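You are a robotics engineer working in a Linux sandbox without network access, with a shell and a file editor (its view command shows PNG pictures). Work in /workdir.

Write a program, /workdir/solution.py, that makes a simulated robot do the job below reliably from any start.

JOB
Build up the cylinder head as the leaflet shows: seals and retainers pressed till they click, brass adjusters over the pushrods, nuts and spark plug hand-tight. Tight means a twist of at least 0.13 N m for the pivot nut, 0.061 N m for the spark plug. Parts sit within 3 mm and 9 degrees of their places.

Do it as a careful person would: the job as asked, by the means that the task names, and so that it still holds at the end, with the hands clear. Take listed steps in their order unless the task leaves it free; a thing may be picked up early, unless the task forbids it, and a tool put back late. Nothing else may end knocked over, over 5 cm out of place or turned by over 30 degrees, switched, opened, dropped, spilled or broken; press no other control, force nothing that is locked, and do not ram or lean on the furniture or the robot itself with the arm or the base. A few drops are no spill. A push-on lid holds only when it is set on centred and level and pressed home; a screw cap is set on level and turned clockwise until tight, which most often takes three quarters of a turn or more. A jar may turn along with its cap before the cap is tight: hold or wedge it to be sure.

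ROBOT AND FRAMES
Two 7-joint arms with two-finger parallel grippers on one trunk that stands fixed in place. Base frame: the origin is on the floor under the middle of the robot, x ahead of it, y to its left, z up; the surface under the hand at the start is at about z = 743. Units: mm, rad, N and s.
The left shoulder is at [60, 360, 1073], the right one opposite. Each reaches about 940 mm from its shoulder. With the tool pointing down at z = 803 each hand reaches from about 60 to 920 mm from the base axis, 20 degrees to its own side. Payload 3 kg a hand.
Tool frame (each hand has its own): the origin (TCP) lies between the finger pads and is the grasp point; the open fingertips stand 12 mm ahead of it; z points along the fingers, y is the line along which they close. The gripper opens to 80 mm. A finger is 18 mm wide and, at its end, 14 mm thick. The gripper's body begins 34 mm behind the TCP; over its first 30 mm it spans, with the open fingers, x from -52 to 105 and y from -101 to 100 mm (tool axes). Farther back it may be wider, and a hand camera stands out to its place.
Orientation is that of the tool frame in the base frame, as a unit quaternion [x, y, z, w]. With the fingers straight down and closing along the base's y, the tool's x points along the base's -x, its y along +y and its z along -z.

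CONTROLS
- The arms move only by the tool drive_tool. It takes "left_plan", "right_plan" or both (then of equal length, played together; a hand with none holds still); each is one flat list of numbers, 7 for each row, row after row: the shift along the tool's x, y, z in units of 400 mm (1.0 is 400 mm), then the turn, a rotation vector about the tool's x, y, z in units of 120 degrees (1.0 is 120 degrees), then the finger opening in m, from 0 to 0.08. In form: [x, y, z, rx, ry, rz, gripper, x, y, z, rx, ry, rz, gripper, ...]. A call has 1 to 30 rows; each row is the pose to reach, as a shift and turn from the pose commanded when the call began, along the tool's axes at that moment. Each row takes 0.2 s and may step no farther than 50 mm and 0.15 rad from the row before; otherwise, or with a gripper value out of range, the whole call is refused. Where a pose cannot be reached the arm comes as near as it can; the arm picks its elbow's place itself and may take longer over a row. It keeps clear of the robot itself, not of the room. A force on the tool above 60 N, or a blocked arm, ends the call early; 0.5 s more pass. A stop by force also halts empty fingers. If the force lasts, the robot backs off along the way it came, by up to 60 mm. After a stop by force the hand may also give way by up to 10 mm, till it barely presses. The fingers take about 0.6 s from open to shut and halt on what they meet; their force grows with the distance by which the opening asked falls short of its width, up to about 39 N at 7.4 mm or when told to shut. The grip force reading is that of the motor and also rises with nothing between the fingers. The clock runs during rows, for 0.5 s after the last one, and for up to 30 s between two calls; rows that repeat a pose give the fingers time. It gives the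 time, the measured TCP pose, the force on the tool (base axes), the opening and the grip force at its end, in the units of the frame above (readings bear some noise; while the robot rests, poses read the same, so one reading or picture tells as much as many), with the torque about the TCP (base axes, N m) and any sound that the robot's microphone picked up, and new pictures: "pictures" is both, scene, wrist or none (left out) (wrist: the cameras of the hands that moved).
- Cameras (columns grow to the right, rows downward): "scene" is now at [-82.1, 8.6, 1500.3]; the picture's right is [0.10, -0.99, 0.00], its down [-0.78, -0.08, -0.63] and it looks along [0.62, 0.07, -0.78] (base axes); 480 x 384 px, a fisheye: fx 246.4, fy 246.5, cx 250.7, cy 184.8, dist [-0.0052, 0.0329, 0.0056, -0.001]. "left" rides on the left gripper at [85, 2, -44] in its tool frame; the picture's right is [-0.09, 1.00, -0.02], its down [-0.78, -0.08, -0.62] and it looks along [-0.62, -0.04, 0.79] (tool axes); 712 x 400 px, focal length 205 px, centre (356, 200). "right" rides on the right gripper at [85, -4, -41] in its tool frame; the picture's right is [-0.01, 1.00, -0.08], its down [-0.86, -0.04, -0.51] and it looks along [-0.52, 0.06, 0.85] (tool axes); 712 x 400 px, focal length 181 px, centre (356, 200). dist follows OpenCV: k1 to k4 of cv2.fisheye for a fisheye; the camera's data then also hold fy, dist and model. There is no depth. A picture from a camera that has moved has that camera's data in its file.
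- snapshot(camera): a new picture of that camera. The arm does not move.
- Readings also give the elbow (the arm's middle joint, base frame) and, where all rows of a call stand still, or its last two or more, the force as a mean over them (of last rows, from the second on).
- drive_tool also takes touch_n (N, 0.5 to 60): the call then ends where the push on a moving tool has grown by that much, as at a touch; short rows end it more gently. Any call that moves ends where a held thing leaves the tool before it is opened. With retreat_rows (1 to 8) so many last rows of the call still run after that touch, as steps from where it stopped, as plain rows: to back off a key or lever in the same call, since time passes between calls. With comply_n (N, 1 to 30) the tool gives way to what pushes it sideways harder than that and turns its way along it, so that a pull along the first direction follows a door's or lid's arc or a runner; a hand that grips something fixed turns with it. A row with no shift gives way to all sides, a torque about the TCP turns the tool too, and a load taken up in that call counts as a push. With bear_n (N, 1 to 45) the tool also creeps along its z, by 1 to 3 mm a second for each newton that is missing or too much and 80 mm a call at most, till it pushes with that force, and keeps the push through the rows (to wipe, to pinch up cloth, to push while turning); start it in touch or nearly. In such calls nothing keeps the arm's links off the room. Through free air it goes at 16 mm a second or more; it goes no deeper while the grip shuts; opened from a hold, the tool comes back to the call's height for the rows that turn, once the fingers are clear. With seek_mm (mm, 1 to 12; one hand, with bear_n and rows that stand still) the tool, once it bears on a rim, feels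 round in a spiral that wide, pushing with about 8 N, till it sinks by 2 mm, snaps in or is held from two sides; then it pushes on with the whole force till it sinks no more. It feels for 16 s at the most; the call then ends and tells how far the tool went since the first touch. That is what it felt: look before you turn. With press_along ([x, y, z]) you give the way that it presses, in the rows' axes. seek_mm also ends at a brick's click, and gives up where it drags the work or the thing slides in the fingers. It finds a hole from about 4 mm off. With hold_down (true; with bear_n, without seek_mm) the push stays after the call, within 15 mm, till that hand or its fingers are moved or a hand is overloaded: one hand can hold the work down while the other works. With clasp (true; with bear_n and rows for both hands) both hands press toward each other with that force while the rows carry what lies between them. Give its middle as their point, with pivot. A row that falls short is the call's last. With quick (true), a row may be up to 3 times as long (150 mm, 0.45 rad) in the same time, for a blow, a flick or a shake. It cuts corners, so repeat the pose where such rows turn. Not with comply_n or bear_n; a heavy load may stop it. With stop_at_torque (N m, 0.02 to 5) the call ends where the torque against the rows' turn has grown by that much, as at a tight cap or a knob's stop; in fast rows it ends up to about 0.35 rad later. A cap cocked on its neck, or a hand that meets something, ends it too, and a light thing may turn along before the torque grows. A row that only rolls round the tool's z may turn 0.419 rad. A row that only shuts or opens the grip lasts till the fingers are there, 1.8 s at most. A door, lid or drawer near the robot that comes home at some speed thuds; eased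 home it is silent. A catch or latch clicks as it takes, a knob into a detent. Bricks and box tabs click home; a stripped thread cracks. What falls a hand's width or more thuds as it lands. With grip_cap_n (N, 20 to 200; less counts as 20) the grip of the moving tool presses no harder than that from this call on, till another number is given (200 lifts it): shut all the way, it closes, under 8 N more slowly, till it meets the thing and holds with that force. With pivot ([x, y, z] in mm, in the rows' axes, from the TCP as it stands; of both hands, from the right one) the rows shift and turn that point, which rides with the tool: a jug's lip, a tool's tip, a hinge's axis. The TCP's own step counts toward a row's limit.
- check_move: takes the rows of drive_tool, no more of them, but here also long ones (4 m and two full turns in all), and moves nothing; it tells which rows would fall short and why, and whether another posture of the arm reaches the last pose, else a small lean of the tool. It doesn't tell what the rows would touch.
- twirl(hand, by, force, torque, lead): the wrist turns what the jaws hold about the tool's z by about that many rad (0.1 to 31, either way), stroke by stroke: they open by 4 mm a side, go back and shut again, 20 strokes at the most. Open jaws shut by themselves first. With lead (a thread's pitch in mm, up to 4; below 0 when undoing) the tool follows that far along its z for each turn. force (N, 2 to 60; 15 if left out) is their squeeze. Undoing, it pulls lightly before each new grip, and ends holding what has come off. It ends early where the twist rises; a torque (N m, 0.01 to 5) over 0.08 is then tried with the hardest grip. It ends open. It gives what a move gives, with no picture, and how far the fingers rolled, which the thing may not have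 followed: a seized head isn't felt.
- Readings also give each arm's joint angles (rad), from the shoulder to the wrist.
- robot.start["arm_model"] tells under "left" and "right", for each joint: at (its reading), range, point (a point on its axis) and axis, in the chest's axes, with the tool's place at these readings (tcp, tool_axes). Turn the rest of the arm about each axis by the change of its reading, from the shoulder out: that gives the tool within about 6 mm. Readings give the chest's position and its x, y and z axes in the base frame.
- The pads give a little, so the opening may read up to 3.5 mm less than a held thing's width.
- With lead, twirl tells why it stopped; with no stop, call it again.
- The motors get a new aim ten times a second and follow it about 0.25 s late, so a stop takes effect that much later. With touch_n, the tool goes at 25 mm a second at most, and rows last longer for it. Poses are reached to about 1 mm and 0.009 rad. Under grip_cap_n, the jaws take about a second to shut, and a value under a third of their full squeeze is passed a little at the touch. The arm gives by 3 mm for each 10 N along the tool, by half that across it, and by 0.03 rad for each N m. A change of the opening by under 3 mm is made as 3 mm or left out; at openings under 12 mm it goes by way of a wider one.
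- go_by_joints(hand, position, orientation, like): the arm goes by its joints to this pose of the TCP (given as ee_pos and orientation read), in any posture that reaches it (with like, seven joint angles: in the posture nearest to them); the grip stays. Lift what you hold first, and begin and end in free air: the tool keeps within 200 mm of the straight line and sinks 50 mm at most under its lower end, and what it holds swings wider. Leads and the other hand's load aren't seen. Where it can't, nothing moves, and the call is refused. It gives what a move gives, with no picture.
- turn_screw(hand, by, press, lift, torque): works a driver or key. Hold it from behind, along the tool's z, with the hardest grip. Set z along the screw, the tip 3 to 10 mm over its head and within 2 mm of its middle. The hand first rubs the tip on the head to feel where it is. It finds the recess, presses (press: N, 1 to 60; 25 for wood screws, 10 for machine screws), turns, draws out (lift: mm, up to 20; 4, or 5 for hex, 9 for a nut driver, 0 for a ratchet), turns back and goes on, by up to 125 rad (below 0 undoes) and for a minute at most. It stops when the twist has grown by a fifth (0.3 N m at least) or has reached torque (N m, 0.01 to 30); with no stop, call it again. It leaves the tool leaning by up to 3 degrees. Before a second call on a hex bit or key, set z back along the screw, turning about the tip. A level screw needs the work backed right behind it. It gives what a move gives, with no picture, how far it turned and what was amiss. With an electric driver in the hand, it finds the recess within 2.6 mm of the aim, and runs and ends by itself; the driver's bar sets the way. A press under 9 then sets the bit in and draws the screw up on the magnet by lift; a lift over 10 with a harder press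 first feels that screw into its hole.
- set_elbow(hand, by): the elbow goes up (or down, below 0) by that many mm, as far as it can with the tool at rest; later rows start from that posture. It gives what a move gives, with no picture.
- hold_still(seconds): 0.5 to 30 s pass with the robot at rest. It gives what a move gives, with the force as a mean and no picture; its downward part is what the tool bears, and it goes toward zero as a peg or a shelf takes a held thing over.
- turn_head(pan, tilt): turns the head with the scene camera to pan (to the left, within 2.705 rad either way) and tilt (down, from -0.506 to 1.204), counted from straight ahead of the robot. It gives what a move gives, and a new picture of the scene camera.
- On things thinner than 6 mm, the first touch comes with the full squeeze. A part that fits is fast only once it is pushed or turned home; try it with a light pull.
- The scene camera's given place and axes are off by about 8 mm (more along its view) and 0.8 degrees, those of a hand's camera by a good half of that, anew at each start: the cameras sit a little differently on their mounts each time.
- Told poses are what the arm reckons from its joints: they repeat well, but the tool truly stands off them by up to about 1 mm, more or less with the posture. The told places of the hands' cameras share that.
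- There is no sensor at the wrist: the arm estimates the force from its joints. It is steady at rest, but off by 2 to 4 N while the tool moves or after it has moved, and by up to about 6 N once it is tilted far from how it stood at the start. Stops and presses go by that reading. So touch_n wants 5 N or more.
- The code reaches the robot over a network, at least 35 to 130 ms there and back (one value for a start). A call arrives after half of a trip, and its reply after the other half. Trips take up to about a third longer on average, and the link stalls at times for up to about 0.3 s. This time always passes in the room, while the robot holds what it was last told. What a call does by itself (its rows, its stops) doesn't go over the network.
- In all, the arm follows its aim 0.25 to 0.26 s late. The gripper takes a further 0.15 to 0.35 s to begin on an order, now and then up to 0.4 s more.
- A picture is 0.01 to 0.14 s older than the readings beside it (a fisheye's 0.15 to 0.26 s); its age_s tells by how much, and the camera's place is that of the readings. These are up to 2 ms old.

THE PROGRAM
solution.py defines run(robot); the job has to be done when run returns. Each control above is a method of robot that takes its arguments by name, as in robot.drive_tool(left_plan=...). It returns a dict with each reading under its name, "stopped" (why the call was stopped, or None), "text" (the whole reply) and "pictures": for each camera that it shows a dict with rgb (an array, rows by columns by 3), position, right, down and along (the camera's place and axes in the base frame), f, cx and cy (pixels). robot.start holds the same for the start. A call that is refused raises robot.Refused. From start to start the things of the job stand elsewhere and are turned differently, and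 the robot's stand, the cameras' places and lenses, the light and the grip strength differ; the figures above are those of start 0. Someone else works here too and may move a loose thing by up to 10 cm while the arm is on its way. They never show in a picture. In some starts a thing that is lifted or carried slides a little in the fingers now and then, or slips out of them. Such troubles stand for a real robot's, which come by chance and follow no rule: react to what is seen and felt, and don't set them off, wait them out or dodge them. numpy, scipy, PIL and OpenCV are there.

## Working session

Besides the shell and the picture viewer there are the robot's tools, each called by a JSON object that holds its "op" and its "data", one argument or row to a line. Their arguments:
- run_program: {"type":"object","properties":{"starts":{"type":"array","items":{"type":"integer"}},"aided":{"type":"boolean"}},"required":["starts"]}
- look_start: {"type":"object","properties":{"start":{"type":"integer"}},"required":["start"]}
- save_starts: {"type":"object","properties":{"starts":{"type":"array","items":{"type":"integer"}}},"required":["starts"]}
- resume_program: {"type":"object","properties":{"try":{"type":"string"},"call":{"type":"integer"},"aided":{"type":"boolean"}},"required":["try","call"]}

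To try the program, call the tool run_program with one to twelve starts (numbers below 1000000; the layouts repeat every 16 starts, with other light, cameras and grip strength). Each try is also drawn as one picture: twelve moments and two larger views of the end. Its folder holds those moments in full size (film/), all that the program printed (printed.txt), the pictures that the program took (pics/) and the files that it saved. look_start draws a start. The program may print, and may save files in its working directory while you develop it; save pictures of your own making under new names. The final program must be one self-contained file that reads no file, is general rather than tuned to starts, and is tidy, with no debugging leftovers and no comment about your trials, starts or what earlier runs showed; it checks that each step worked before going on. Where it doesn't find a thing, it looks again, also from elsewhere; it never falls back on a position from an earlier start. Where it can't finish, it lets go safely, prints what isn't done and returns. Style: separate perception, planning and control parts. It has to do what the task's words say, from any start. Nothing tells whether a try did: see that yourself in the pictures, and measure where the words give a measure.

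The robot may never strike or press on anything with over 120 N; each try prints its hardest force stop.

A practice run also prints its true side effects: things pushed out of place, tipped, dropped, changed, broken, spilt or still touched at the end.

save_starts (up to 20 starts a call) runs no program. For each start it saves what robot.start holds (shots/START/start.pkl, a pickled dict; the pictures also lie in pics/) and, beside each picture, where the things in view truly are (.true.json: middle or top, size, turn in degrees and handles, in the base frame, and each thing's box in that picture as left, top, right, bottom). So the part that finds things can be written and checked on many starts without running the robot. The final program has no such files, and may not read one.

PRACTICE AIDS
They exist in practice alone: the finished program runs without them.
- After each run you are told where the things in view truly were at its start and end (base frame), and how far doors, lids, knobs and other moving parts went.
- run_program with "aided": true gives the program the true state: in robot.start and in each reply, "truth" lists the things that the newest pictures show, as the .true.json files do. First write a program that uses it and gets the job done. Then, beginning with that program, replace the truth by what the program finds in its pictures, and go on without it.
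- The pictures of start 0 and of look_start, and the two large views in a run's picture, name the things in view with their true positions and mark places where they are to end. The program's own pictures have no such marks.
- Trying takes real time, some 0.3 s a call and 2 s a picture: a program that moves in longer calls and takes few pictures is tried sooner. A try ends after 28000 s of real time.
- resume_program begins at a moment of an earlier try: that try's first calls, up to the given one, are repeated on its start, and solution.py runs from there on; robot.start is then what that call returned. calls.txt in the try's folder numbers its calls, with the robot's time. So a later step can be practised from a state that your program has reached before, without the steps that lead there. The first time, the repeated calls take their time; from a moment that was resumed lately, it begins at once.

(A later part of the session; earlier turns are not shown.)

```bash
cd /workdir && cat src/a_geometry.py src/b_models.py
```

```text
import itertools
from collections import Counter
from contextlib import suppress
from dataclasses import dataclass, field, replace
from functools import cache, cached_property

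import cv2
import numpy as np
from scipy import ndimage
from scipy.spatial.transform import Rotation

# ======================================================================================
# Geometry
# ======================================================================================

X, Y, Z = np.eye(3)
DOWN = np.diag([-1.0, 1.0, -1.0])
HANDS = ("left", "right")
rad = np.radians
norm = np.linalg.norm


def turn(vector):
    return cv2.Rodrigues(np.asarray(vector, float))[0]


def turn_vector(matrix):
    return Rotation.from_matrix(matrix).as_rotvec()


def unit(v):
    return v / (norm(v, axis=-1, keepdims=True) + 1e-12)


def wrap(angle, period=2 * np.pi):
    return (angle + period / 2) % period - period / 2


def heading(v):
    return np.arctan2(v[1], v[0])


def shares(length, step):
    return np.linspace(0, 1, int(np.ceil(length / step)) + 1)


def circle(count):
    angles = np.arange(count) * 2 * np.pi / count
    return np.c_[np.cos(angles), np.sin(angles)]


class Pose:
    """A rigid placement: position p and axes R (as columns)."""

    def __init__(self, p=(0, 0, 0), R=None):
        self.p = np.array(p, float)
        self.R = np.eye(3) if R is None else R

    def __matmul__(self, other):
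        return Pose(self.p + self.R @ other.p, self.R @ other.R)

    def inverse(self):
        return Pose(-self.R.T @ self.p, self.R.T)

    def apply(self, points):
        return np.asarray(points) @ self.R.T + self.p

    def local(self, points):
        return (np.asarray(points) - self.p) @ self.R

    def shifted(self, by):
        return Pose(self.p + by, self.R)

    def turned(self, vector):
        return Pose(self.p, turn(vector) @ self.R)

    def at_height(self, z):
        return Pose([self.p[0], self.p[1], z], self.R)

    def toward(self, other, share):
        spin = turn_vector(other.R @ self.R.T)
        return Pose(self.p + share * (other.p - self.p), turn(share * spin) @ self.R)


class Solid:
    """An upright convex piece of a model between the heights z0 and z1.

    edges names what shows in pictures: t(op rim), b(ottom rim), s(ides).
    """

    SKIN = 0.25

    def __init__(self, z0, z1, edges, paint):
        self.z0, self.z1, self.edges, self.paint = z0, z1, edges, paint

    def entry(self, origin, rays, skin=0.0):
        """Ray parameter at which each ray enters the solid shrunk by skin; inf if never."""
        dz = np.where(abs(rays[:, 2]) < 1e-9, 1e-9, rays[:, 2])
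        a, b = (self.z0 + skin - origin[2]) / dz, (self.z1 - skin - origin[2]) / dz
        near, far = self.span(origin[:2], rays[:, :2], skin)
        near = np.maximum(near, np.minimum(a, b))
        far = np.minimum(far, np.maximum(a, b))
        return np.where((near < far) & (far > 0), near, np.inf)

    def distance(self, points):
        side = self.side_distance(points[:, :2])
        cap = np.maximum(self.z0 - points[:, 2], points[:, 2] - self.z1)
        outside = np.hypot(np.maximum(side, 0), np.maximum(cap, 0))
        return outside + np.minimum(np.maximum(side, cap), 0)

    def shell(self, step):
        """Points on the solid's surface, about step apart."""
        ring = [a + np.outer(shares(norm(b - a), step)[1:], b - a)
                for a, b in zip(self.corners, np.roll(self.corners, -1, 0))]
        ring = np.concatenate(ring)
        across = (a + (b - a) * shares(b - a, step) for a, b in zip(ring.min(0), ring.max(0)))
        cap = np.array(list(itertools.product(*across)))
        cap = cap[self.side_distance(cap) < -step / 3]
        levels = [(ring, self.z0 + k * (self.z1 - self.z0)) for k in shares(self.z1 - self.z0, step)]
        levels += [(cap, self.z0), (cap, self.z1)]
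        return np.concatenate([np.c_[xy, np.full(len(xy), z)] for xy, z in levels])

    @cached_property
    def hull(self):
        return self.shell(40)

    def uprights(self, corners, step):
        count = min(30, max(1, int((self.z1 - self.z0) / step)))
        z = self.z0 + (self.z1 - self.z0) * (np.arange(count) + 0.5) / count
        points = np.array([[x, y, h] for x, y in corners for h in z])
        return points, np.tile(Z, (len(points), 1))


class Round(Solid):
    """A cylinder; rings are radii of further circles on its top, such as a bore."""

    def __init__(self, r, z0, z1, at=(0, 0), rings=(), edges="tbs", paint="metal"):
        super().__init__(z0, z1, edges, paint)
        self.r, self.at, self.rings = r, np.array(at, float), rings
        self.corners = self.at + r * circle(12)

    def span(self, origin, rays, skin):
        o = origin - self.at
        a = (rays * rays).sum(1) + 1e-12
        b = rays @ o
        root = np.sqrt(np.maximum(b * b - a * (o @ o - (self.r - skin) ** 2), 0))
        return (-b - root) / a, (-b + root) / a

    def side_distance(self, xy):
        return norm(xy - self.at, axis=1) - self.r

    def lines(self, eye, step):
        circles = [(r, self.z1) for r in self.rings]
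        circles += [(self.r, z) for e, z in (("t", self.z1), ("b", self.z0)) if e in self.edges]
        for r, z in circles:
            cos, sin = circle(4 * max(3, int(1.6 * r / step))).T
            yield np.c_[self.at + r * np.c_[cos, sin], 0 * cos + z], np.c_[-sin, cos, 0 * cos]
        away = eye[:2] - self.at
        if "s" in self.edges and norm(away) > 2 * self.r:
            a = heading(away) + np.array([-1, 1]) * np.arccos(self.r / norm(away))
            yield self.uprights(self.at + self.r * np.c_[np.cos(a), np.sin(a)], step)


class Prism(Solid):
    """A prism over a convex outline that runs counter-clockwise."""

    def __init__(self, corners, z0, z1, edges="tbs", paint="metal"):
        super().__init__(z0, z1, edges, paint)
        self.corners = np.array(corners, float)
        self.sides = np.roll(self.corners, -1, 0) - self.corners
        self.normals = unit(self.sides[:, ::-1] * [1, -1])
        self.offsets = (self.normals * self.corners).sum(1)

    def span(self, origin, rays, skin):
        rate = rays @ self.normals.T
        rate = np.where(abs(rate) < 1e-9, 1e-9, rate)
        t = (self.offsets - skin - self.normals @ origin) / rate
        return np.where(rate < 0, t, -np.inf).max(1), np.where(rate > 0, t, np.inf).min(1)

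    def side_distance(self, xy):
        return (xy @ self.normals.T - self.offsets).max(1)

    def lines(self, eye, step):
        for e, z in (("t", self.z1), ("b", self.z0)):
            for corner, side in zip(self.corners, self.sides) if e in self.edges else ():
                count = min(24, max(1, int(norm(side) / step)))
                xy = corner + np.outer((np.arange(count) + 0.75) / (count + 0.5), side)
                yield np.c_[xy, np.full(count, z)], np.tile([*unit(side), 0], (count, 1))
        facing = self.normals @ eye[:2] > self.offsets
        if "s" in self.edges and facing.any():
            yield self.uprights(self.corners[facing != np.roll(facing, 1)], step)


def box(x0, x1, y0, y1, z0, z1, **look):
    (x0, x1), (y0, y1) = sorted((x0, x1)), sorted((y0, y1))
    return Prism([(x0, y0), (x1, y0), (x1, y1), (x0, y1)], z0, z1, **look)


def hexagon(flats, z0, z1, at=(0, 0), **look):
    """A hexagonal prism with corners on the x axis and flats facing along y."""
    return Prism(circle(6) * flats / np.sqrt(3) + at, z0, z1, **look)


@dataclass
class Body:
    """Solids, scaled and placed."""

    solids: list
    pose: Pose
    scale: float = 1.0

    def place(self, points):
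        return self.pose.apply(np.asarray(points) * self.scale)

    def local(self, points):
        return self.pose.local(points) / self.scale

    def entries(self, eye, points, skin=0.0):
        """Per solid, the share of the way from eye to each point at which it is met."""
        origin = self.local(eye)
        rays = self.local(points) - origin
        return np.array([s.entry(origin, rays, skin) for s in self.solids])

    def hides(self, eye, points, skin=Solid.SKIN):
        return (self.entries(eye, points, skin) < 1).any(0)

    def distance(self, points):
        local = self.local(points)
        return np.min([s.distance(local) for s in self.solids], 0) * self.scale

    @cached_property
    def hull(self):
        return self.place(np.concatenate([s.hull for s in self.solids]))

    def outline(self, eye, step):
        """Model points and tangents on the edges that the body shows to an eye."""
        lines = [np.zeros((2, 0, 3))] + [line for s in self.solids for line in s.lines(self.local(eye), step)]
        points, tangents = (np.concatenate(part) for part in zip(*lines))
        shown = ~self.hides(eye, self.place(points))
        return points[shown], tangents[shown]


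# ======================================================================================
# Models: nominal shapes in mm. The kit's size at hand is measured as one scale factor.
# ======================================================================================

# Head frame: origin on the deck between the studs, x toward the pushrods, z up.
DECK_HEIGHT = 82.6
BOARD_TOP = -64.2
SIDES = (22.0, -22.0)
VALVE_X, PUSHROD_X, PLUG_Y = -26.0, 26.0, -76.0
VALVE_TOP, STUD_TOP, GUIDE_TOP, BOSS_TOP = 39.3, 58.5, 5.5, -0.7

FINGER_TIP = 12.0
PAINTS = ("table", "wood", "metal", "black", "brass", "green", "blue", "white")


def head_solids():
    solids = [
        box(-74.8, 74.8, -130.4, 98.2, -DECK_HEIGHT + 0.5, BOARD_TOP, paint="wood"),
        box(-47, 47, -51, 51, BOARD_TOP, 0, edges=""),
        box(-62.2, 62.2, -50.6, 67.9, BOARD_TOP + 8, -13.4, edges="t"),
        box(-22.5, 22.5, -94, -50, BOARD_TOP, -20.9, edges=""),
        Round(14.8, -20.9, BOSS_TOP, (0, PLUG_Y), rings=(7.4,), edges="ts"),
    ]
    for y in SIDES:
        valve, stud, guide = (VALVE_X, y), (0, y), (PUSHROD_X, y)
        solids += [
            Round(6.25, 0, 2.8, valve, paint="brass"),
            Round(4.15, 2.8, 26, valve, edges="s"),
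            Round(2.7, 26, VALVE_TOP - 0.3, valve, edges="ts"),
            hexagon(10.7, 0, 2.8, stud, edges="b", paint="black"),
            Round(4.73, 2.8, 40, stud, edges="ts", paint="black"),
            Round(2.88, 40, STUD_TOP - 0.5, stud, edges="ts", paint="black"),
            Round(7.45, 0, GUIDE_TOP, guide),
            hexagon(12, 0, 5.3, (1.5 * y, 0), paint="black"),
        ]
    screws = itertools.product((-63.1, 63.1), (-119.2, 87))
    return solids + [Round(3.85, BOARD_TOP, BOARD_TOP + 0.8, at, edges="t") for at in screws]


HEAD = head_solids()

# Rack frame: origin on the table under the block's middle, y along the block.
RACK = [
    box(-18, 18, -75, 75, 2, 32, edges="ts", paint="wood"),
    box(-18, 18, -88, 88, 0, 2, edges="t", paint="wood"),
    Round(7.6, 31.5, 32, (0, -52), edges="t", paint="black"),
]

# Leaflet frame: origin in the middle of its front foot, x to the rear, y up, z along the foot.
LEAFLET = [Prism([(0, 0), (182, 0), (146, 250), (144, 250)], -198, 198)]
LEAFLET_FACE = [Prism([(0, 0), (1, 0), (145, 250), (144, 250)], -198, 198)]
LEAFLET_FOOT = [Prism([(0, 0), (1, 0), (0.5, 0.5)], -150, 150, edges="s")]

# Table frame: origin in the middle of the top's front edge, x toward the wall with its window sill.
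TABLE = [box(0, 650, -500, 500, -1, 0, edges="t")]
WALL = [box(546, 640, -760, 760, 0, 200), box(630, 780, -760, 760, 0, 900)]

# Part frames: origin in the middle of the underside as fitted, z up; a rocker's adjuster at +x.
SHAPES = {
    "seal": [Round(6.2, 0, 10.7, rings=(4.4,), paint="green")],
    "spring": [Round(10.25, 0, 26.3, rings=(7.3,), paint="blue")],
    "retainer": [Round(10.75, 0, 8.2, rings=(3.1,), paint="brass")],
    "pushrod": [Round(3, 0, 89.5, edges="ts")],
    "rocker": [
        box(-22, 33, -8, 8, 0, 11, paint="black"),
        Prism([(-33, -4.3), (-22, -8), (-22, 8), (-33, 4.3)], 3, 11, paint="black"),
        Round(4, 10.5, 11, edges="t", paint="black"),
        hexagon(9, 11, 15, (26, 0), paint="brass"),
        Round(2, 15, 18, (26, 0), edges="", paint="brass"),
    ],
    "nut": [hexagon(13.8, 0, 12.8), Round(3.35, 12.3, 12.8, edges="t", paint="black")],
    "plug": [
        Round(7, 0, 12, edges="bs", paint="black"),
        Round(10.3, 12, 20, edges="bs"),
        hexagon(20.6, 20, 30),
        Round(6.5, 30, 61, edges="ts", paint="white"),
        Round(2.9, 61, 70, edges="ts"),
    ],
}


def finger_pads(opening):
    """The dark pads and their white backs, in the tool frame."""
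    h = opening / 2
    return [box(-8.75, 8.75, k * (h + a), k * (h + b), -6, 9.5)
            for k in (-1, 1) for a, b in ((0, 9.2), (9.2, 14.3))]


def fingers(opening, tip=FINGER_TIP):
    h = opening / 2
    pieces = ((9, 0, 14.3, -6.5, tip), (10, 8, 21, -15, -6), (11, 11, 27, -35, -15))
    return [box(-w, w, k * (h + a), k * (h + b), z0, z1) for k in (-1, 1) for w, a, b, z0, z1 in pieces]


def hand_screen(opening):
    """What of the hand its own camera has in front of it."""
    return [box(-24, 24, -101, 101, -100, -34), *fingers(opening, 10)]


PALM = [box(-18, 18, -101, 101, -42, -34), box(-20.5, 20.5, -102, 102, -52, -42),
        box(-23, 23, -103, 103, -110, -52), Round(27, -80, -62), Round(32, -110, -80),
        box(-52, -20, -18, 18, -84, -44)]
CAMERA_CASE = box(-15, 15, -14, 14, -28, -2)
WRIST = [Round(46, -120, -110), box(-46, 46, -86, 86, -175, -120), Round(56, -262, -175)]
```

```bash
cd /workdir && cat src/c_fit.py src/d_scene.py
```

```text
# ======================================================================================
# Perception: cameras and edge fitting
# ======================================================================================


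class View:
    """A hand camera's picture. fix is the shared, estimated error of the camera's mount."""

    def __init__(self, hand, picture, mount, fix, opening):
        self.hand, self.fix, self.opening = hand, fix, opening
        self.told = told_camera(picture)
        self.tool = self.told @ mount.inverse()
        self.f = picture["f"]
        self.centre = np.array([picture["cx"], picture["cy"]]) - 0.5
        self.rgb = np.ascontiguousarray(picture["rgb"])
        self.size = np.array(self.rgb.shape[1::-1])
        self.tone = cv2.GaussianBlur(np.sqrt(self.rgb.astype(np.float32) + 10), (0, 0), 0.6)

    def camera(self, fix=None):
        fix = self.fix if fix is None else fix
        return self.told @ Pose(fix[:3], turn(fix[3:]))

    def project(self, points, fix=None):
        q = self.camera(fix).local(points)
        return q[..., :2] / np.maximum(q[..., 2:], 1.0) * self.f + self.centre

    def rays(self, pixels):
        flat = (np.asarray(pixels, float) - self.centre) / self.f
        return np.concatenate([flat, np.ones_like(flat[..., :1])], -1) @ self.camera().R.T

    def on_level(self, pixels, z):
        eye, rays = self.camera().p, self.rays(pixels)
        return eye + rays * (z - eye[2]) / np.minimum(rays[..., 2:], -1e-3)

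    def render(self, bodies, grow=0):
        """Per pixel, the index in PAINTS of the model surface that shows there; 0 for none."""
        canvas, camera = np.zeros(self.rgb.shape[:2], np.uint8), self.camera()
        pieces = [(camera.local(b.place(s.hull)), s.paint) for b in bodies for s in b.solids]
        for points, paint in sorted(pieces, key=lambda piece: -norm(piece[0].mean(0))):
            points = points[points[:, 2] > 8]
            if len(points) > 2:
                pixels = (points[:, :2] / points[:, 2:] * self.f + self.centre) * 8
                rim = cv2.convexHull(pixels.round().astype(np.int32))
                cv2.fillConvexPoly(canvas, rim, PAINTS.index(paint), shift=3)
        return cv2.dilate(canvas, np.ones((2 * grow + 1,) * 2, np.uint8))

    @cached_property
    def free(self):
        """Mask of the pixels in which the hand itself does not show."""
        hand = self.render([Body(hand_screen(self.opening), self.tool)], 5)
        return np.pad(hand[1:-1, 1:-1] == 0, 1)

    def light(self):
        """Logarithms of red, green and blue, so that shade only adds a constant."""
        return cv2.split(np.log(cv2.GaussianBlur(self.rgb.astype(np.float32), (0, 0), 0.7) + 6))

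    @cached_property
    def edges(self):
        """How clear an edge each pixel lies on, in percent, for eight directions across the edge."""
        dx, dy = (cv2.Sobel(self.tone, -1, *order, scale=1 / 8) for order in ((1, 0), (0, 1)))
        xx, xy, yy = (dx * dx).sum(2), (dx * dy).sum(2), (dy * dy).sum(2)
        maps = []
        for angle in np.arange(8) * np.pi / 8:
            c, s = float(np.cos(angle)), float(np.sin(angle))
            power = c * c * xx + 2 * c * s * xy + s * s * yy
            clear = cv2.GaussianBlur((power / (xx + yy + 0.08)) ** 2, (0, 0), 0.7)
            maps.append(np.int8(np.rint(100 * (clear - cv2.blur(clear, (13, 13))))))
        return np.pad(np.array(maps)[:, 1:-1, 1:-1], ((0, 0), (1, 1), (1, 1)))

    def sees(self, points, others=(), border=4):
        """Which points lie in the picture, hidden neither by the hand nor by other bodies."""
        pixels, eye = self.project(points), self.camera().p
        seen = ((pixels > border) & (pixels < self.size - 1 - border)).all(1)
        for body in [Body(hand_screen(self.opening), self.tool), *others]:
            seen &= ~body.hides(eye, points, -0.7)
        return seen


def told_camera(picture):
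    axes = np.stack([picture["right"], picture["down"], picture["along"]], 1)
    return Pose(picture["position"], Rotation.from_matrix(axes).as_matrix())


def sample(image, pixels):
    """Bilinear values of an image at an array of pixel positions."""
    flat = pixels.reshape(-1, 2).astype(np.float32)
    padded = np.resize(flat, (len(flat) // 512 + 1, 512, 2))
    values = cv2.remap(image, padded, None, cv2.INTER_LINEAR, borderMode=cv2.BORDER_REPLICATE)
    values = values.reshape(-1, *image.shape[2:])[:len(flat)]
    return values.reshape(*pixels.shape[:-1], *image.shape[2:])


class Trace:
    """The edges of one body in one view, with the picture's contrast across each."""

    CLEAR_EDGE = 0.45

    def __init__(self, view, body, reach, others=()):
        self.view = view
        eye = view.camera().p
        step = max(2.0, reach / 2) * norm(eye - body.pose.p) / view.f
        points, tangents = body.outline(eye, max(step, 0.9))
        world = body.place(points)
        seen = view.sees(world, others) if others is not None else np.ones(len(world), bool)
        self.points, self.shown = points[seen], seen.sum() / max(len(seen), 1)
        self.pixels = view.project(world[seen])
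        along = unit(view.project(body.place(self.points + 0.1 * tangents[seen])) - self.pixels)
        self.normals = along[:, ::-1] * [1, -1]
        self.blur = max(0.5, reach / 6)
        self.offsets = np.arange(-reach - 3 * self.blur, reach + 3.01 * self.blur, self.blur / 2)
        self.contrast = self.peaks = np.zeros((0, len(self.offsets)))
        if seen.any():
            self.measure(along)

    def measure(self, along):
        across = self.pixels[:, None] + self.offsets[:, None] * self.normals[:, None]
        aside = 1.4 * self.blur * along[:, None]
        profile = sum(sample(self.view.tone, across + k * aside) for k in (-1, 0, 1)) / 3
        slope = 4 * norm(ndimage.gaussian_filter1d(profile, 2, 1, order=1, mode="nearest"), axis=2)
        before, after = np.roll(slope, 1, 1), np.roll(slope, -1, 1)
        crest = (slope > before) & (slope >= after)
        crest[:, :4] = crest[:, -4:] = False
        bend = np.minimum(before + after - 2 * slope, -1e-6)
        self.peaks = self.offsets + self.blur / 2 * np.clip((before - after) / (2 * bend), -1, 1)
        self.contrast = slope * crest

    def scores(self, body, moves):
        """Summed clearness of the picture's edges under the body's, for each adjustment in moves."""
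        camera, arms = self.view.camera(), body.place(self.points) - body.pose.p
        effects = [np.tile(axis, (len(arms), 1)) for axis in (X, Y, Z)]
        effects = np.array(effects + [np.cross(Z, arms), arms / body.scale]) @ camera.R
        base, effects = np.float32(camera.local(arms + body.pose.p)), np.float32(effects)
        direction, scores = np.rint(heading(self.normals.T) * 8 / np.pi).astype(int) % 8, []
        for batch in np.array_split(np.float32(moves), len(moves) * len(base) // 100_000 + 1):
            x, y, z = (base[:, i] + batch @ effects[..., i] for i in range(3))
            zoom = np.float32(self.view.f) / np.maximum(z, 1)
            column, row = (np.clip(a * zoom + np.float32(c + 0.5), 0, int(n) - 1).astype(np.int32)
                           for a, c, n in zip((x, y), self.view.centre, self.view.size))
            scores.append(self.view.edges[direction, row, column].sum(1) / 100)
        return np.concatenate(scores)

    def mean(self, values):
        """The mean of a value per point, in which points that fall together in the picture count as one."""
        _, cell, crowd = np.unique(np.rint(self.pixels / 2) @ [1, 4096], return_inverse=True, return_counts=True)
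        return (values / crowd[cell]).sum() / max(len(crowd), 1)

    def shift(self, body, fix=None):
        moved = self.view.project(body.place(self.points), fix) - self.pixels
        return (moved * self.normals).sum(1)

    def match(self, shift, spread):
        """Miss and weight of the likeliest picture edge for each model point."""
        near = np.exp(-0.5 * ((self.peaks - shift[:, None]) / spread) ** 2)
        best = np.arange(len(shift)), (self.contrast * near).argmax(1)
        power = self.contrast[best] ** 2
        return self.peaks[best] - shift, near[best] * power / (power + self.CLEAR_EDGE ** 2)


@dataclass
class Fit:
    values: np.ndarray
    sigma: np.ndarray
    support: list
    shown: list


def fit_edges(arrange, prior, reaches=(4, 2), start=None):
    """Find the values with which model edges fall on picture edges.

    arrange(values) lists (view, body, camera fix or None, screening bodies); prior gives
    each value's expected size; reaches are the search widths, in pixels, of the rounds.
    """
    prior = np.asarray(prior, float)
    values = np.zeros(len(prior)) if start is None else np.array(start, float)
    for reach in reaches:
        traces = [Trace(view, body, reach, others) for view, body, _, others in arrange(values)]

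        def shifts(v):
            return np.concatenate([t.shift(b, fix) for t, (_, b, fix, _) in zip(traces, arrange(v))])

        base = shifts(values)
        slopes = np.stack([shifts(values + 1e-3 * d) - base for d in np.diag(prior)], 1) * 1e3
        cuts = np.cumsum([len(t.points) for t in traces])[:-1]
        step = np.zeros(len(prior))
        for spread in np.geomspace(0.7 * reach, max(0.6, 0.2 * reach), 8):
            parts = np.split(base + slopes @ step, cuts)
            matches = [t.match(part, spread) for t, part in zip(traces, parts)]
            miss, weight = (np.concatenate(m) for m in zip(*matches))
            weighted = slopes.T * weight / spread ** 2
            stiffness = weighted @ slopes + np.eye(len(prior))
            step += np.linalg.solve(stiffness, weighted @ miss - values / prior - step)
        values = values + step * prior
    sigma = np.sqrt(np.diag(np.linalg.inv(stiffness))) * prior
    support = [trace.mean(weight) for trace, (_, weight) in zip(traces, matches)]
    return Fit(values, sigma, support, [t.shown for t in traces])


def adjusted(body, values):
    """A body shifted by values[:3]; further values turn it about the vertical, grow it and tip it about its x."""
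    shift, (yaw, growth, tip) = values[:3], np.append(values, (0, 0, 0))[3:6]
    return Body(body.solids, body.pose.shifted(shift).turned(Z * yaw) @ Pose(R=turn(X * tip)), body.scale + growth)


def span(limit, step):
    return np.arange(-round(limit / step), round(limit / step) + 1) * step


def lattice(xs=(0,), ys=(0,), zs=(0,), yaws=(0,), growths=(0,), axes=None):
    """All combinations of adjustments, with the shifts along the given axes."""
    moves = np.stack(np.meshgrid(xs, ys, zs, yaws, growths), -1).reshape(-1, 5).astype(float)
    moves[:, :3] = moves[:, :3] @ (np.eye(3) if axes is None else axes).T
    return moves


def search_edges(views, body, moves, others=()):
    """The adjusted body whose edges fall best on picture edges, and its score."""
    traces = [Trace(view, body, 6, others) for view in views]
    scores = sum(trace.scores(body, moves) for trace in traces)
    count = sum(len(trace.points) for trace in traces)
    return scores.max() / (count + 10), adjusted(body, moves[scores.argmax()])


def peaks_of(score, size, least=0.0):
    """Indices of the local maxima of an array, the highest first."""
    peaks = np.argwhere((score == ndimage.maximum_filter(score, size)) & (score > least))
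    return sorted(map(tuple, peaks), key=lambda index: -score[index])


def best_scored(results):
    return max(results, key=lambda result: result[0])


# ======================================================================================
# Perception: the fixed things of the scene
# ======================================================================================

TABLE_GUESS = 743.0
MOUNT_ERROR = (3, 3, 5, 0.006, 0.006, 0.006)
WARMTH = {"table": 0.0, "wood": 1.0, "brass": 0.9, "metal": 0.35, "black": 0.3}


def paint_probes(solids, foot, step, margin=22):
    """Points on and round a model that show from its front, with how reddish each should be."""
    body = Body(solids, Pose())
    rim = np.concatenate([s.corners for s in solids if isinstance(s, Prism)])
    xs, ys = (np.arange(a - margin, b + margin, step) for a, b in zip(rim.min(0), rim.max(0)))
    ground = np.array([(x, y, foot) for x in xs for y in ys])
    eye = np.array([-1500.0, 0.0, 4000.0])
    shares = np.vstack([body.entries(eye, ground), np.ones(len(ground))])
    points = eye + (ground - eye) * shares.min(0)[:, None]
    warmth = np.array([WARMTH[s.paint] for s in solids] + [WARMTH["table"]])[shares.argmin(0)]
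    hidden = [body.hides(np.array([-220.0, y, 300.0]), points) for y in (-120, 120)]
    shown = ~np.any(hidden, 0)
    return points[shown], warmth[shown]


def search_by_paint(views, probes, spots, yaws, count):
    """The count best poses, among a grid of spots and yaws, at which the probes' colours show."""
    points, expected = probes
    score = np.zeros((len(yaws), *spots.shape[:2]))
    for view in views:
        red, green, _ = view.light()
        warmth = np.where(view.free, red - green, np.nan)
        for (i, yaw), row in itertools.product(enumerate(yaws), range(len(spots))):
            seen = sample(warmth, view.project(spots[row, :, None] + points @ turn(Z * yaw).T))
            known = np.isfinite(seen)
            seen, n = np.nan_to_num(seen), known.sum(-1) + 1e-6
            mean_seen, mean_expected = seen.sum(-1) / n, known @ expected / n
            together = seen @ expected / n - mean_seen * mean_expected
            spread_seen = (seen ** 2).sum(-1) / n - mean_seen ** 2 + 0.05 ** 2
            spread_expected = known @ expected ** 2 / n - mean_expected ** 2 + 0.15 ** 2
            likeness = np.maximum(together, 0) / np.sqrt(spread_seen * spread_expected)
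            score[i, row] += likeness ** 3 * n / len(points)
    return [Pose(spots[i[1:]], turn(Z * yaws[i[0]])) for i in peaks_of(score, 3)[:count]]


def grid(xs, ys, z):
    x, y = np.meshgrid(xs, ys, indexing="ij")
    return np.dstack([x, y, np.full(x.shape, z)])


def mean_support(fit, count):
    return np.average(fit.support[:count], weights=np.add(fit.shown[:count], 0.02))


def mount_shift(views):
    """How far a camera stands off its told place, from where it sees the finger pads."""
    moves = lattice(span(10.5, 0.7), span(10.5, 0.7), span(22, 1.4))
    scores = 0
    for view in views:
        pads = Body(finger_pads(view.opening), view.tool)
        turned = np.c_[moves[:, :3] @ view.camera().R.T, moves[:, 3:]]
        scores = scores + Trace(view, pads, 6, None).scores(pads, turned)
    return views[0].fix[:3] - moves[scores.argmax(), :3]


def search_head(views, guess):
    """Match the head in single views, then settle its distance and size by all of them."""
    results = []
    for view in sorted(views, key=lambda v: -len(Trace(v, guess, 6).points))[:3]:
        camera = view.camera()
        moves = lattice(span(22, 2.2), span(22, 2.2), (0,), span(0.09, 0.03), span(0.1, 0.02), camera.R)
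        _, head = search_edges([view], guess, moves)
        sight = (head.pose.p - camera.p) / head.scale
        slides = np.outer(1 - head.scale + span(0.12, 0.004), [*sight, 0, 1])
        results.append(search_edges(views, head, slides))
    return best_scored(results)


def find_head(views):
    """The head's rough place, or None."""
    spots = grid(np.arange(380, 900, 11), span(620, 11), TABLE_GUESS + DECK_HEIGHT)
    probes = paint_probes(HEAD, -DECK_HEIGHT, 16)
    poses = search_by_paint(views, probes, spots, rad(span(56, 8)), 3)
    score, head = best_scored(search_head(views, Body(HEAD, pose)) for pose in poses)
    return head if score > 0.09 else None


def calibrate(views, head):
    """Fit the head's place and size together with the errors of the cameras' mounts."""
    fixes = {view.hand: view.fix for view in views}

    def arrange(values):
        body, fix = adjusted(head, values[:5]), dict(zip(fixes, values[5:].reshape(-1, 6)))
        pads = [(v, Body(finger_pads(v.opening), v.tool), fix[v.hand], None) for v in views]
        return [(v, body, fix[v.hand], ()) for v in views] + pads

    prior = (5, 5, 5, 0.05, 0.03) + MOUNT_ERROR * len(fixes)
    fit = fit_edges(arrange, prior, (4, 3, 2, 1.5), np.concatenate([np.zeros(5), *fixes.values()]))
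    for fix, values in zip(fixes.values(), fit.values[5:].reshape(-1, 6)):
        fix[:] = values
    return mean_support(fit, len(views)), adjusted(head, fit.values[:5])


def refit(views, body, prior, reaches, others=()):
    """Refine a body's place by its edges; prior bounds its shift, turn and growth."""
    if not views:
        return 0.0, body
    fit = fit_edges(lambda values: [(v, adjusted(body, values), None, others) for v in views], prior, reaches)
    return mean_support(fit, len(views)), adjusted(body, fit.values)


def find_rack(views, head):
    middle = head.place([0, 0, -DECK_HEIGHT])
    spots = grid(span(200, 9), span(420, 9), 0) @ head.pose.R.T + middle
    points, warmth = paint_probes(RACK, 0, 11, 18)
    yaws = heading(head.pose.R[:, 0]) + rad(span(30, 10))
    moves = lattice(span(14, 2), span(14, 2), (0,), span(0.1, 0.02))
    poses = search_by_paint(views[::2], (points * head.scale, warmth), spots, yaws, 6)
    _, rack = best_scored(search_edges(views, Body(RACK, pose, head.scale), moves, [head]) for pose in poses)
    return refit(views, rack, (2, 2, 0.5, 0.02), (3, 2), [head])[1]


def find_leaflet(views, head):
    """Find the foot line of the leaflet behind the head first, and then its whole outline."""
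    upright, results = turn(X * np.pi / 2), []
    for y in (-120, -40, 40, 120):
        foot = Body(LEAFLET_FOOT, Pose(head.place([170, y, -DECK_HEIGHT]), head.pose.R @ upright))
        moves = lattice(span(110, 2), (0,), (0,), span(0.36, 0.012), axes=head.pose.R)
        face = Body(LEAFLET_FACE, search_edges(views, foot, moves, [head])[1].pose)
        moves = lattice(span(8, 2.7), span(50, 2), (0,), (0,), span(0.08, 0.01), face.pose.R @ upright.T)
        results.append(search_edges(views, face, moves, [head]))
    _, face = refit(views, best_scored(results)[1], (3, 3, 0.1, 0.02, 0.02), (4, 2), [head])
    return replace(face, solids=LEAFLET)


def find_table(views, head):
    guess = Body(TABLE, Pose(head.place([-280, 0, -DECK_HEIGHT]), head.pose.R))
    moves = lattice(span(120, 4), span(120, 4), (0,), span(0.06, 0.015), axes=head.pose.R)
    return refit(views, search_edges(views, guess, moves, [head])[1], (3, 3, 0.1, 0.01, 0.01), (4, 2), [head])[1]
```

```bash
cd /workdir && cat src/e_parts.py src/e_sight.py
```

```text
# ======================================================================================
# Perception: loose parts
# ======================================================================================

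# Mean and spread of (brightness, red over green, blue over green), as logarithms against the table's.
LOOKS = {
    "table": ((0, 0, 0), (0.09, 0.03, 0.03)),
    "shade": ((-0.35, 0, 0), (0.3, 0.04, 0.05)),
    "wood": ((-0.5, 0.32, -0.15), (0.35, 0.09, 0.1)),
    "metal": ((-0.12, 0.06, 0.06), (0.4, 0.05, 0.05)),
    "black": ((-0.9, 0.08, 0.09), (0.35, 0.06, 0.06)),
    "brass": ((-0.25, 0.28, -0.48), (0.45, 0.1, 0.22)),
    "green": ((-0.9, -0.38, -0.2), (0.4, 0.18, 0.11)),
    "dull green": ((-0.7, -0.16, -0.08), (0.35, 0.07, 0.06)),
    "blue": ((-0.75, -0.17, 0.43), (0.45, 0.11, 0.16)),
    "white": ((0.32, 0.1, 0.07), (0.22, 0.05, 0.05)),
}
SQUAT = ("seal", "spring", "retainer", "nut")
ON_SIDE = turn(Y * np.pi / 2) @ turn(Z * np.pi / 2)
DOUBTS = 2


@dataclass(eq=False)
class Part:
    kind: str
    body: Body
    doubts: int = 0  # how often a close look may still overrule the face on which it is thought to rest

    @property
    def middle(self):
        return self.body.place(middle_of(self.kind))

    @property
    def shell(self):
        return self.body.place(shell_of(self.kind))

    @property
    def uprightness(self):
        return self.body.pose.R[2, 2]

    @property
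    def lying(self):
        return abs(self.uprightness) < (0.95 if self.kind == "pushrod" else 0.5)

    @property
    def is_standing_rod(self):
        return self.kind == "pushrod" and not self.lying

    @property
    def level_axis(self):
        """The level axis of a resting part along which it is usually gripped."""
        return self.body.pose.R[:, 2 if self.lying and self.kind != "rocker" else 0]

    def carried(self, pose):
        """The part moved by a pose; this also takes a held part between tool and base frame."""
        return replace(self, body=replace(self.body, pose=pose @ self.body.pose))


@cache
def shell_of(kind):
    return np.concatenate([solid.shell(5) for solid in SHAPES[kind]])


def middle_of(kind):
    return Z * shell_of(kind)[:, 2].max() / 2


def resting(kind, spot, axes, scale):
    """The part with these axes, resting on the level of spot with its middle above it."""
    offset = axes @ middle_of(kind) * [1, 1, 0] + Z * (shell_of(kind) @ axes[2]).min()
    return Body(SHAPES[kind], Pose(spot - offset * scale, axes), scale)


def come_to_rest(part, level):
    """The part after it has been let go just over a level: on the face that was most nearly down."""
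    axes = part.body.pose.R
    up = max(np.r_[axes.T, -axes.T], key=lambda axis: axis[2])
    axes = turn(unit(np.cross(up, Z)) * np.arccos(min(up[2], 1))) @ axes
    if part.kind == "spring" and axes[2, 2] < -0.5:
        axes = axes @ DOWN  # both ends are alike
    return Part(part.kind, resting(part.kind, [*part.middle[:2], level], axes, part.body.scale), DOUBTS)


def turned_over(part):
    return part.carried(Pose(part.middle, DOWN) @ Pose(-part.middle))


class Colours:
    """Per pixel and paint, the evidence that a view shows that paint rather than bare ground: 0 to 200."""

    def __init__(self, view, fixed, table):
        self.view, drawn = view, view.render(fixed, 2)
        self.on_table = view.free & (drawn == 0) & (view.render([table]) > 0)
        self.on_wood = view.free & (drawn == PAINTS.index("wood"))
        self.on_wood &= cv2.dilate(np.uint8(drawn > PAINTS.index("wood")), None) == 0
        red, green, blue = view.light()
        look = np.dstack([(red + green + blue) / 3, red - green, blue - green])
        look -= np.median(look[self.on_table][::5], 0) if self.on_table.any() else 0
        self.bare = self.on_table & (norm(look[..., 1:], axis=2) < 0.06)
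        look[..., 0] -= smooth_fill(look[..., 0], self.bare)
        look[..., 1:] /= np.maximum(norm(look[..., 1:], axis=2, keepdims=True) / 0.52, 1)
        fits = {name: likelihood(look, *LOOKS[name]) for name in LOOKS}
        if self.on_wood.any():
            fits["wood"] += likelihood(look, np.median(look[self.on_wood], 0), (0.35, 0.06, 0.05))
        fits["metal"] += 0.25 * fits["shade"]  # it mirrors the table
        fits["brass"] += 0.6 * (look[..., 0] > 0.1)  # glare
        fits["green"] += 0.5 * fits["dull green"]
        usual = fits["table"] + 0.25 * fits["shade"] + self.on_wood * fits["wood"] + 0.6
        self.evidence = np.dstack([np.uint8(100.5 + 50 * np.clip(np.log((fits[p] + 0.15) / usual), -2, 2)) for p in PAINTS])

    def known(self, on_wood):
        return (self.on_table | self.on_wood) if on_wood else self.on_table

    def match(self, body):
        """Summed evidence over the pixels that a body would cover, and their number."""
        drawn = self.view.render([body])
        rows, columns = np.nonzero((drawn > 0) & self.known(True))
        values = np.maximum(self.evidence[rows, columns, drawn[rows, columns]] / 100 - 1, -0.5)
        values = values[self.on_table[rows, columns] | (values > 0)]
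        return np.array([values.sum(), len(values)])


def likelihood(look, mean, spread):
    off = (look - np.float32(mean)) / np.float32(spread)
    return np.exp(-0.5 * np.einsum("ijk,ijk->ij", off, off)) / np.float32(15.75 * np.prod(spread))


def smooth_fill(values, known):
    """A smooth surface through the known values."""
    small = cv2.resize(np.dstack([values * known, np.float32(known)]), None, fx=0.25, fy=0.25,
                       interpolation=cv2.INTER_AREA)
    total, weight = cv2.split(cv2.GaussianBlur(small, (0, 0), 3) + 0.03 * cv2.GaussianBlur(small, (0, 0), 15))
    return cv2.resize(total / (weight + 1e-4), values.shape[::-1])


PLAN_STEP = 2.0


def plan_view(colours, spots, on_wood):
    """The views' evidence, averaged over a level grid of points."""
    total, weights = 0.0, 0.02
    for c in colours:
        pixels, depth = c.view.project(spots), c.view.camera().local(spots)[..., 2]
        weight = sample(np.pad(np.float32(c.known(on_wood))[1:-1, 1:-1], 1), pixels)
        weight *= np.float32((depth > 20) * (300 / np.maximum(depth, 200)) ** 3)
        total = total + weight[..., None] * (sample(c.evidence, pixels) / np.float32(100) - 1)
        weights = weights + weight
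    return total / weights[..., None]


def stencil(body):
    """The paints of a body near the origin as seen from above, and a band of ground round it."""
    reach = norm(body.hull[:, :2], axis=1).max() + 14
    ground = grid(span(reach, PLAN_STEP), span(reach, PLAN_STEP), -1.0)
    entries = body.entries(1e5 * Z, ground.reshape(-1, 3)) - 1e-8 * np.arange(len(body.solids))[:, None]
    paints = np.array([PAINTS.index(s.paint) for s in body.solids])[entries.argmin(0)]
    paints = np.where(entries.min(0) < 1, paints, 0).reshape(ground.shape[:2])
    away = ndimage.distance_transform_edt(paints == 0) * PLAN_STEP
    return paints, (away > 7) & (away < 13)


def likely_places(plan, spots, frame, kind, axes, scale):
    """Bodies of a kind, resting with the given axes turned any way, that suit a plan view; the best first."""
    round_about = kind != "rocker" and axes[2, 2] > 0.9
    yaws = [0.0] if round_about else rad(np.arange(0, 360, 15))
    anything = np.maximum(plan[..., PAINTS.index("metal"):].max(2), 0)
    layers, scores = cv2.split(plan), []
    for yaw in yaws:
        paints, band = stencil(resting(kind, np.zeros(3), turn(Z * yaw) @ axes, scale))
        areas = {p: int((paints == p).sum()) ** 0.5 for p in np.unique(paints)[1:]}
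        inside = sum(cv2.filter2D(layers[p], -1, np.float32(paints == p) / a) for p, a in areas.items())
        scores.append(inside / sum(areas.values()) - cv2.filter2D(anything, -1, np.float32(band) / band.sum()))
    best, turns = np.max(scores, 0), np.argmax(scores, 0)
    for peak in peaks_of(best, 9, 0.05):
        yield resting(kind, spots[peak], frame @ turn(Z * yaws[turns[peak]]) @ axes, scale)


def nearest_views(views, body, others, count):
    merit = [v.sees(body.hull, others).mean() ** 2 / max(v.camera().local(body.pose.p)[2], 50) for v in views]
    return [views[i] for i in np.argsort(merit)[::-1][:count] if merit[i] > 0.2 * max(merit)]


def pin_down(views, kind, guess, others, slack=5.5):
    """Edge support and exact place of a part that is known to about slack mm."""
    upright = abs(guess.pose.R[2, 2]) > 0.9
    turns = rad([-20, 0, 20]) if kind == "nut" and upright else [0.0]
    play = 0.16 if kind in ("nut", "rocker") or not upright else 0.0
    moves = lattice(span(slack, 0.7), span(slack, 0.7), (0,), span(play, 0.04))
    _, body = best_scored(search_edges(views, adjusted(guess, np.array([0, 0, 0, a])), moves, others) for a in turns)
    if kind == "pushrod" and not upright and len(views) > 1:
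        return refit(views, body, (1.5, 1.5, 1.5, play / 2, 1e-4, 0.06), (3, 2, 1.5), others)
    return refit(views, body, (1.5, 1.5, 0.4, play / 2 + 1e-4), (2, 1.5), others)


def overlaps(kind, body, others):
    points = body.place(shell_of(kind))
    return any(other.distance(points).min() < -2.5 for other in others)


def appraisals(colours, kind, guess, others, slack=5.5):
    """(edge support, colour evidence, part) after a guess has been fitted; a rocker is tried both ways round."""
    near = nearest_views([c.view for c in colours], guess, others, 5)
    middle = Pose(guess.place(middle_of(kind)))
    for flip in (0, np.pi)[:bool(near) * (2 if kind == "rocker" else 1)]:
        turned = replace(guess, pose=middle.turned(Z * flip) @ middle.inverse() @ guess.pose)
        support, body = pin_down(near, kind, turned, others, slack)
        total, area = sum(c.match(body) for c in colours if c.view in near)
        yield support, total / (area + 5), Part(kind, body)


def rated(colours, kind, guess, others):
    """How convincing a guess is, from 0 to 1, and the part fitted to it."""
    results = [(0.0, None)]
    if not overlaps(kind, replace(guess, scale=0.6 * guess.scale), others):
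        near = nearest_views([c.view for c in colours], guess, others, 3)
        in_view = min(sum(Trace(view, guess, 2, others).shown for view in near) / 2, 1) ** 2
        results += [(in_view * np.clip([support / 0.3 - 1, colour / 0.45], 0, 1).prod(), part)
                    for support, colour, part in appraisals(colours, kind, guess, others)
                    if not overlaps(kind, part.body, others)]
    return best_scored(results)


def overhang(base, point):
    """How far a point lies outside the rim of the table, the head's board or the rack."""
    return base.solids[0].side_distance(base.local(point)[None, :2])[0]


class Finder:
    """Finds parts that rest on the table, the head's board or the rack, in a set of views."""

    def __init__(self, colours, bench, middle, reach):
        def ground(centre, size):
            return grid(span(size[0], PLAN_STEP), span(size[1], PLAN_STEP), 0) @ bench.head.pose.R.T + centre

        self.colours, self.bench, self.plans = colours, bench, {}
        self.surfaces = [(bench.table, ground([*middle[:2], bench.level], reach))]
        for base in (bench.head, bench.rack):
            centre = base.place([*base.solids[0].corners.mean(0), base.solids[0].z1])
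            if (abs((centre - middle) @ bench.head.pose.R)[:2] < np.add(reach, (75, 115))).all():
                self.surfaces.append((base, ground(centre, (86, 128))))

    def guesses(self, kind, axes):
        head = self.bench.head
        rise = 4 * round((resting(kind, np.zeros(3), axes, 1.0).place(middle_of(kind))[2] + 1) / 4)
        for index, (base, spots) in enumerate(self.surfaces):
            if (index, rise) not in self.plans:
                self.plans[index, rise] = plan_view(self.colours, spots + Z * rise, on_wood=index > 0)
            places = likely_places(self.plans[index, rise], spots, head.pose.R, kind, axes, head.scale)
            within = (guess for guess in places if overhang(base, guess.place(middle_of(kind))) < 4)
            yield from itertools.islice(within, 3 if index else 10)

    def propped_rods(self):
        """Guesses of pushrods that lean on something or lie across it."""
        (table, spots), head, layer, ridges = self.surfaces[0], self.bench.head, 4, []
        for rise in range(3, 80, layer):
            metal = plan_view(self.colours, spots + Z * rise, on_wood=True)[..., PAINTS.index("metal")]
            ridges.append(metal - cv2.blur(metal, (11, 11)))
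        props = [(0, pitch) for pitch in range(6, 49, 6)] + [(8, 0), (12, 0), (8, 6)]
        poses = [Pose(Z * lift, turn(Z * rad(yaw)) @ turn(-Y * rad(pitch)) @ ON_SIDE)
                 for yaw in range(0, 360, 6) for lift, pitch in props]
        axis = np.outer(np.linspace(4, 86, 12) * head.scale, Z)
        best, choice = np.zeros_like(metal), np.zeros(metal.shape, int)
        for index, pose in enumerate(poses):
            steps = np.rint(pose.apply(axis) / (PLAN_STEP, PLAN_STEP, layer)).astype(int)
            score = sum(np.roll(ridges[k], (-i, -j), (0, 1)) for i, j, k in steps)
            choice[score > best] = index
            best = np.maximum(best, score)
        return [Body(SHAPES["pushrod"], Pose(spots[peak] + 3 * Z, head.pose.R) @ poses[choice[peak]], head.scale)
                for peak in peaks_of(best, 9)[:10] if overhang(table, spots[peak]) < 0]

    def find(self, kind, count, taken, rests, convincing):
        """Up to count parts of a kind that are not among those already taken."""
        others = self.bench.fixed + [part.body for part in taken]
        guesses = [guess for axes in rests for guess in self.guesses(kind, axes)]
        guesses += self.propped_rods() if kind == "pushrod" else []
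        results = [rated(self.colours, kind, guess, others) for guess in guesses]
        found = []
        for merit, part in sorted(results, key=lambda result: -result[0]):
            if merit > convincing and all(norm(part.middle - p.middle) > 12 for p in found):
                found.append(part)
        return found[:count]


def find_standing_rods(views, bench):
    """Pushrods that stand upright in or beside the rack, the clearest first."""
    stem = Body([Round(3, 36, 86, edges="s")], Pose(bench.rack.pose.p).at_height(bench.level + 4), bench.head.scale)
    moves = lattice(span(45, 0.8), span(120, 0.8), axes=bench.rack.pose.R)
    traces = [Trace(view, stem, 8, [bench.head]) for view in views]
    scores = sum(t.scores(stem, moves) for t in traces) / (sum(len(t.points) for t in traces) + 10)
    rods = []
    for _ in range(4):
        move = moves[scores.argmax()]
        guess = replace(adjusted(stem, move), solids=SHAPES["pushrod"])
        support, body = refit(nearest_views(views, guess, bench.fixed, 6), guess, (1, 1, 2), (2, 1.5), bench.fixed)
        rods += [Part("pushrod", body)] * int(support > 0.36)
        scores[norm(moves - move, axis=1) < 16] = -1
    return rods


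@dataclass(eq=False)
class Bench:
    """What is known of the work place."""

    head: Body
    rack: Body
    leaflet: Body
    table: Body
    loose: list = field(default_factory=list)
    fitted: list = field(default_factory=list)
    phantoms: list = field(default_factory=list)  # pushrods that seemed to stand where the fingers found none

    @property
    def fixed(self):
        return [self.head, self.rack, self.leaflet]

    @property
    def level(self):
        return self.head.place([0, 0, -DECK_HEIGHT])[2]

    def is_on_head(self, part):
        return self.head.local(part.middle)[2] > -DECK_HEIGHT / 4

    def part_bodies(self, but=None):
        return [part.body for part in self.loose + self.fitted if part is not but]

    def obstacles(self, but=None):
        return self.fixed + self.part_bodies(but)

    def colours(self, views):
        known = self.fixed + [part.body for part in self.fitted]
        return [Colours(view, known, self.table) for view in views]


# ======================================================================================
# Perception: taking stock, and close looks
# ======================================================================================

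LARGEST_FIRST = ("plug", "rocker", "spring", "retainer", "seal", "nut", "pushrod")


def find_bench(views, guess):
    """The fixed things and the table, or None; this also corrects the cameras' mounts."""
    for hand in HANDS:
        own = [view for view in views if view.hand == hand]
        own[0].fix[:3] = mount_shift(own)
    support, head = calibrate(views, search_head(views, guess)[1])
    if support < 0.35:
        return None
    return Bench(head, find_rack(views[2::2], head), find_leaflet(views, head), find_table(views, head))


def rests_of(kind, tumbled):
    """The axes with which a kind of part may be resting."""
    if kind in ("plug", "pushrod"):
        return [ON_SIDE]
    if kind == "rocker" and tumbled:
        return [np.eye(3), turn(X * np.pi / 2), turn(-X * np.pi / 2), turn(-Y * 0.12) @ turn(X * np.pi)]
    return [np.eye(3), ON_SIDE] if tumbled and kind in SQUAT else [np.eye(3)]


def find_parts(views, bench, kinds, tumbled, near=None):
    """Parts of the listed kinds that the bench does not know yet, near a point or all over the table.

    Near a point more evidence is asked for, as the true part may not be there to outdo a look-alike.
    """
    middle, reach = (bench.table.hull.mean(0), (350, 520)) if near is None else (near, (170, 170))
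    finder, found = Finder(bench.colours(views), bench, middle, reach), []
    if "pushrod" in kinds:
        known = bench.loose + bench.phantoms
        rods = [r for r in find_standing_rods(views, bench) if all(norm(r.middle - p.middle) > 12 for p in known)]
        found = rods[:kinds.count("pushrod")]
    for kind in LARGEST_FIRST:
        if count := kinds.count(kind) - sum(part.kind == kind for part in found):
            convincing = 0.14 if near is None else 0.33
            found += finder.find(kind, count, bench.loose + found, rests_of(kind, tumbled), convincing)
    return [replace(part, doubts=DOUBTS * tumbled) for part in found]


def other_rests(part):
    """The other ways in which a part that has fallen or been set down might rest at its place."""
    spot, yaw = [*part.middle[:2], part.shell[:, 2].min()], heading(part.level_axis)
    rests = rests_of("rocker", True) if part.kind == "rocker" else []
    if part.kind in SQUAT:
        rests = [turn(Z * rad(degrees)) @ ON_SIDE for degrees in range(-90, 90, 18)] + [np.eye(3)] * int(part.lying)
    return [resting(part.kind, spot, turn(Z * yaw) @ axes, part.body.scale) for axes in rests]


def sighted(views, part, bench):
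    """A loose part's exact place in close views, or None if it is not there."""
    others = bench.obstacles(but=part)
    if bench.is_on_head(part):
        return Part(part.kind, refit(views, part.body, (0.7, 0.7, 0.3), (2, 1.5), others)[1])
    if part.is_standing_rod:
        support, body = pin_down(views, part.kind, part.body, others, 3.5)
        return Part(part.kind, body) if support > 0.25 else None
    colours = bench.colours(views)

    def tried(guesses, slack):
        return [(support + colour / 4 - slack / 100, found) for guess in guesses
                for support, colour, found in appraisals(colours, part.kind, guess, others, slack)]

    results = tried([part.body], 5.5) + tried([part.body], 14)
    for _, found in results[:2 * bool(part.doubts)]:
        results += tried(other_rests(found), 5.6)
    return best_scored([(0.32, None), *results])[1]


def head_in_view(view, bench, *screens):
    """The head's place as one close view has it, which takes in the errors of the arm's present posture."""
    return refit([view], bench.head, (1, 1, 1), (2, 1.5), [part.body for part in (*bench.fitted, *screens)])[1]


def seen_on_head(view, bench, home):
    """The part that was fitted last, as it really sits at or over its home; None if it does not show."""
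    head = head_in_view(view, bench)
    others, error = [head] + [part.body for part in bench.fitted[:-1]], head.pose.p - bench.head.pose.p
    turns = {"nut": (0, -20, 20), "plug": (0, -20, 20), "rocker": (0, -9, 9, -18, 18)}.get(home.kind, (0,))
    results = [(0.38, None)]
    for rise, degrees in itertools.product((0, 3, 6, 9, 12), turns):
        guess = adjusted(home.body, np.append(error + Z * rise, rad(degrees)))
        support, body = refit([view], guess, (0.4, 0.4, 1, 0.1), (3, 1.5), others)
        if Trace(view, body, 2, others).shown > 0.25:
            results.append((support - 0.04 * (rise > 0), Part(home.kind, adjusted(body, -error))))
    return best_scored(results)[1]


def slid(held, values):
    """A held part shifted by values[:3] and swung by values[3] about the line between the pads."""
    return held.carried(Pose(6 * Z + values[:3], turn(Y * values[3])) @ Pose(-6 * Z))


def fit_held(view, held, prior, reaches):
    fit = fit_edges(lambda values: [(view, slid(held, values).carried(view.tool).body, None, ())], prior, reaches)
    return fit.support[0], slid(held, fit.values)


def squeezed(view, part):
    """A resting part, in the tool frame, after the pads have shut on it and so squared it up."""
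    across = view.tool.R[:, 1]
    skew = wrap(heading(across) - heading(part.level_axis), np.pi / 2) * (part.kind == "rocker" or part.lying)
    centre = part.middle - across * view.tool.local(part.middle)[1]
    held = part.carried(view.tool.inverse() @ Pose(centre, turn(Z * skew)) @ Pose(-part.middle))
    return fit_held(view, held, (0.8, 0.4, 0.05, 1e-4), (2, 1.5))[1]


def shows_top_edge_on(view, part):
    """Whether the rims on a part's top merge into one line, which any straight edge would match."""
    top = part.body.place(2 * middle_of(part.kind))
    return abs(unit(view.camera().p - top) @ part.body.pose.R[:, 2]) < 0.15


def after_carrying(view, held):
    """The held part as it now lies between the pads; the same object if it has not slid."""
    support, _ = fit_held(view, held, (0.5, 0.3, 0.05, 1e-4), (2, 1.5))
    if support > 0.38:
        return held
    across = view.tool.R[:, 1]
    moves = lattice(span(2.1, 0.7), (0,), span(6.3, 0.7) + 4, axes=np.c_[np.cross(Z, across), across, -Z])
    swung = [slid(held, np.array([0, 0, 0, swing])).carried(view.tool) for swing in sorted(span(0.3, 0.075), key=abs)]
    swung[1:] = [part for part in swung[1:] if not shows_top_edge_on(view, part)]
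    _, body = best_scored(search_edges([view], part.body, moves) for part in swung)
    better, moved = fit_held(view, Part(held.kind, body).carried(view.tool.inverse()), (0.8, 0.3, 0.8, 0.04), (2, 1.5))
    return moved if better > support + 0.18 else held
```

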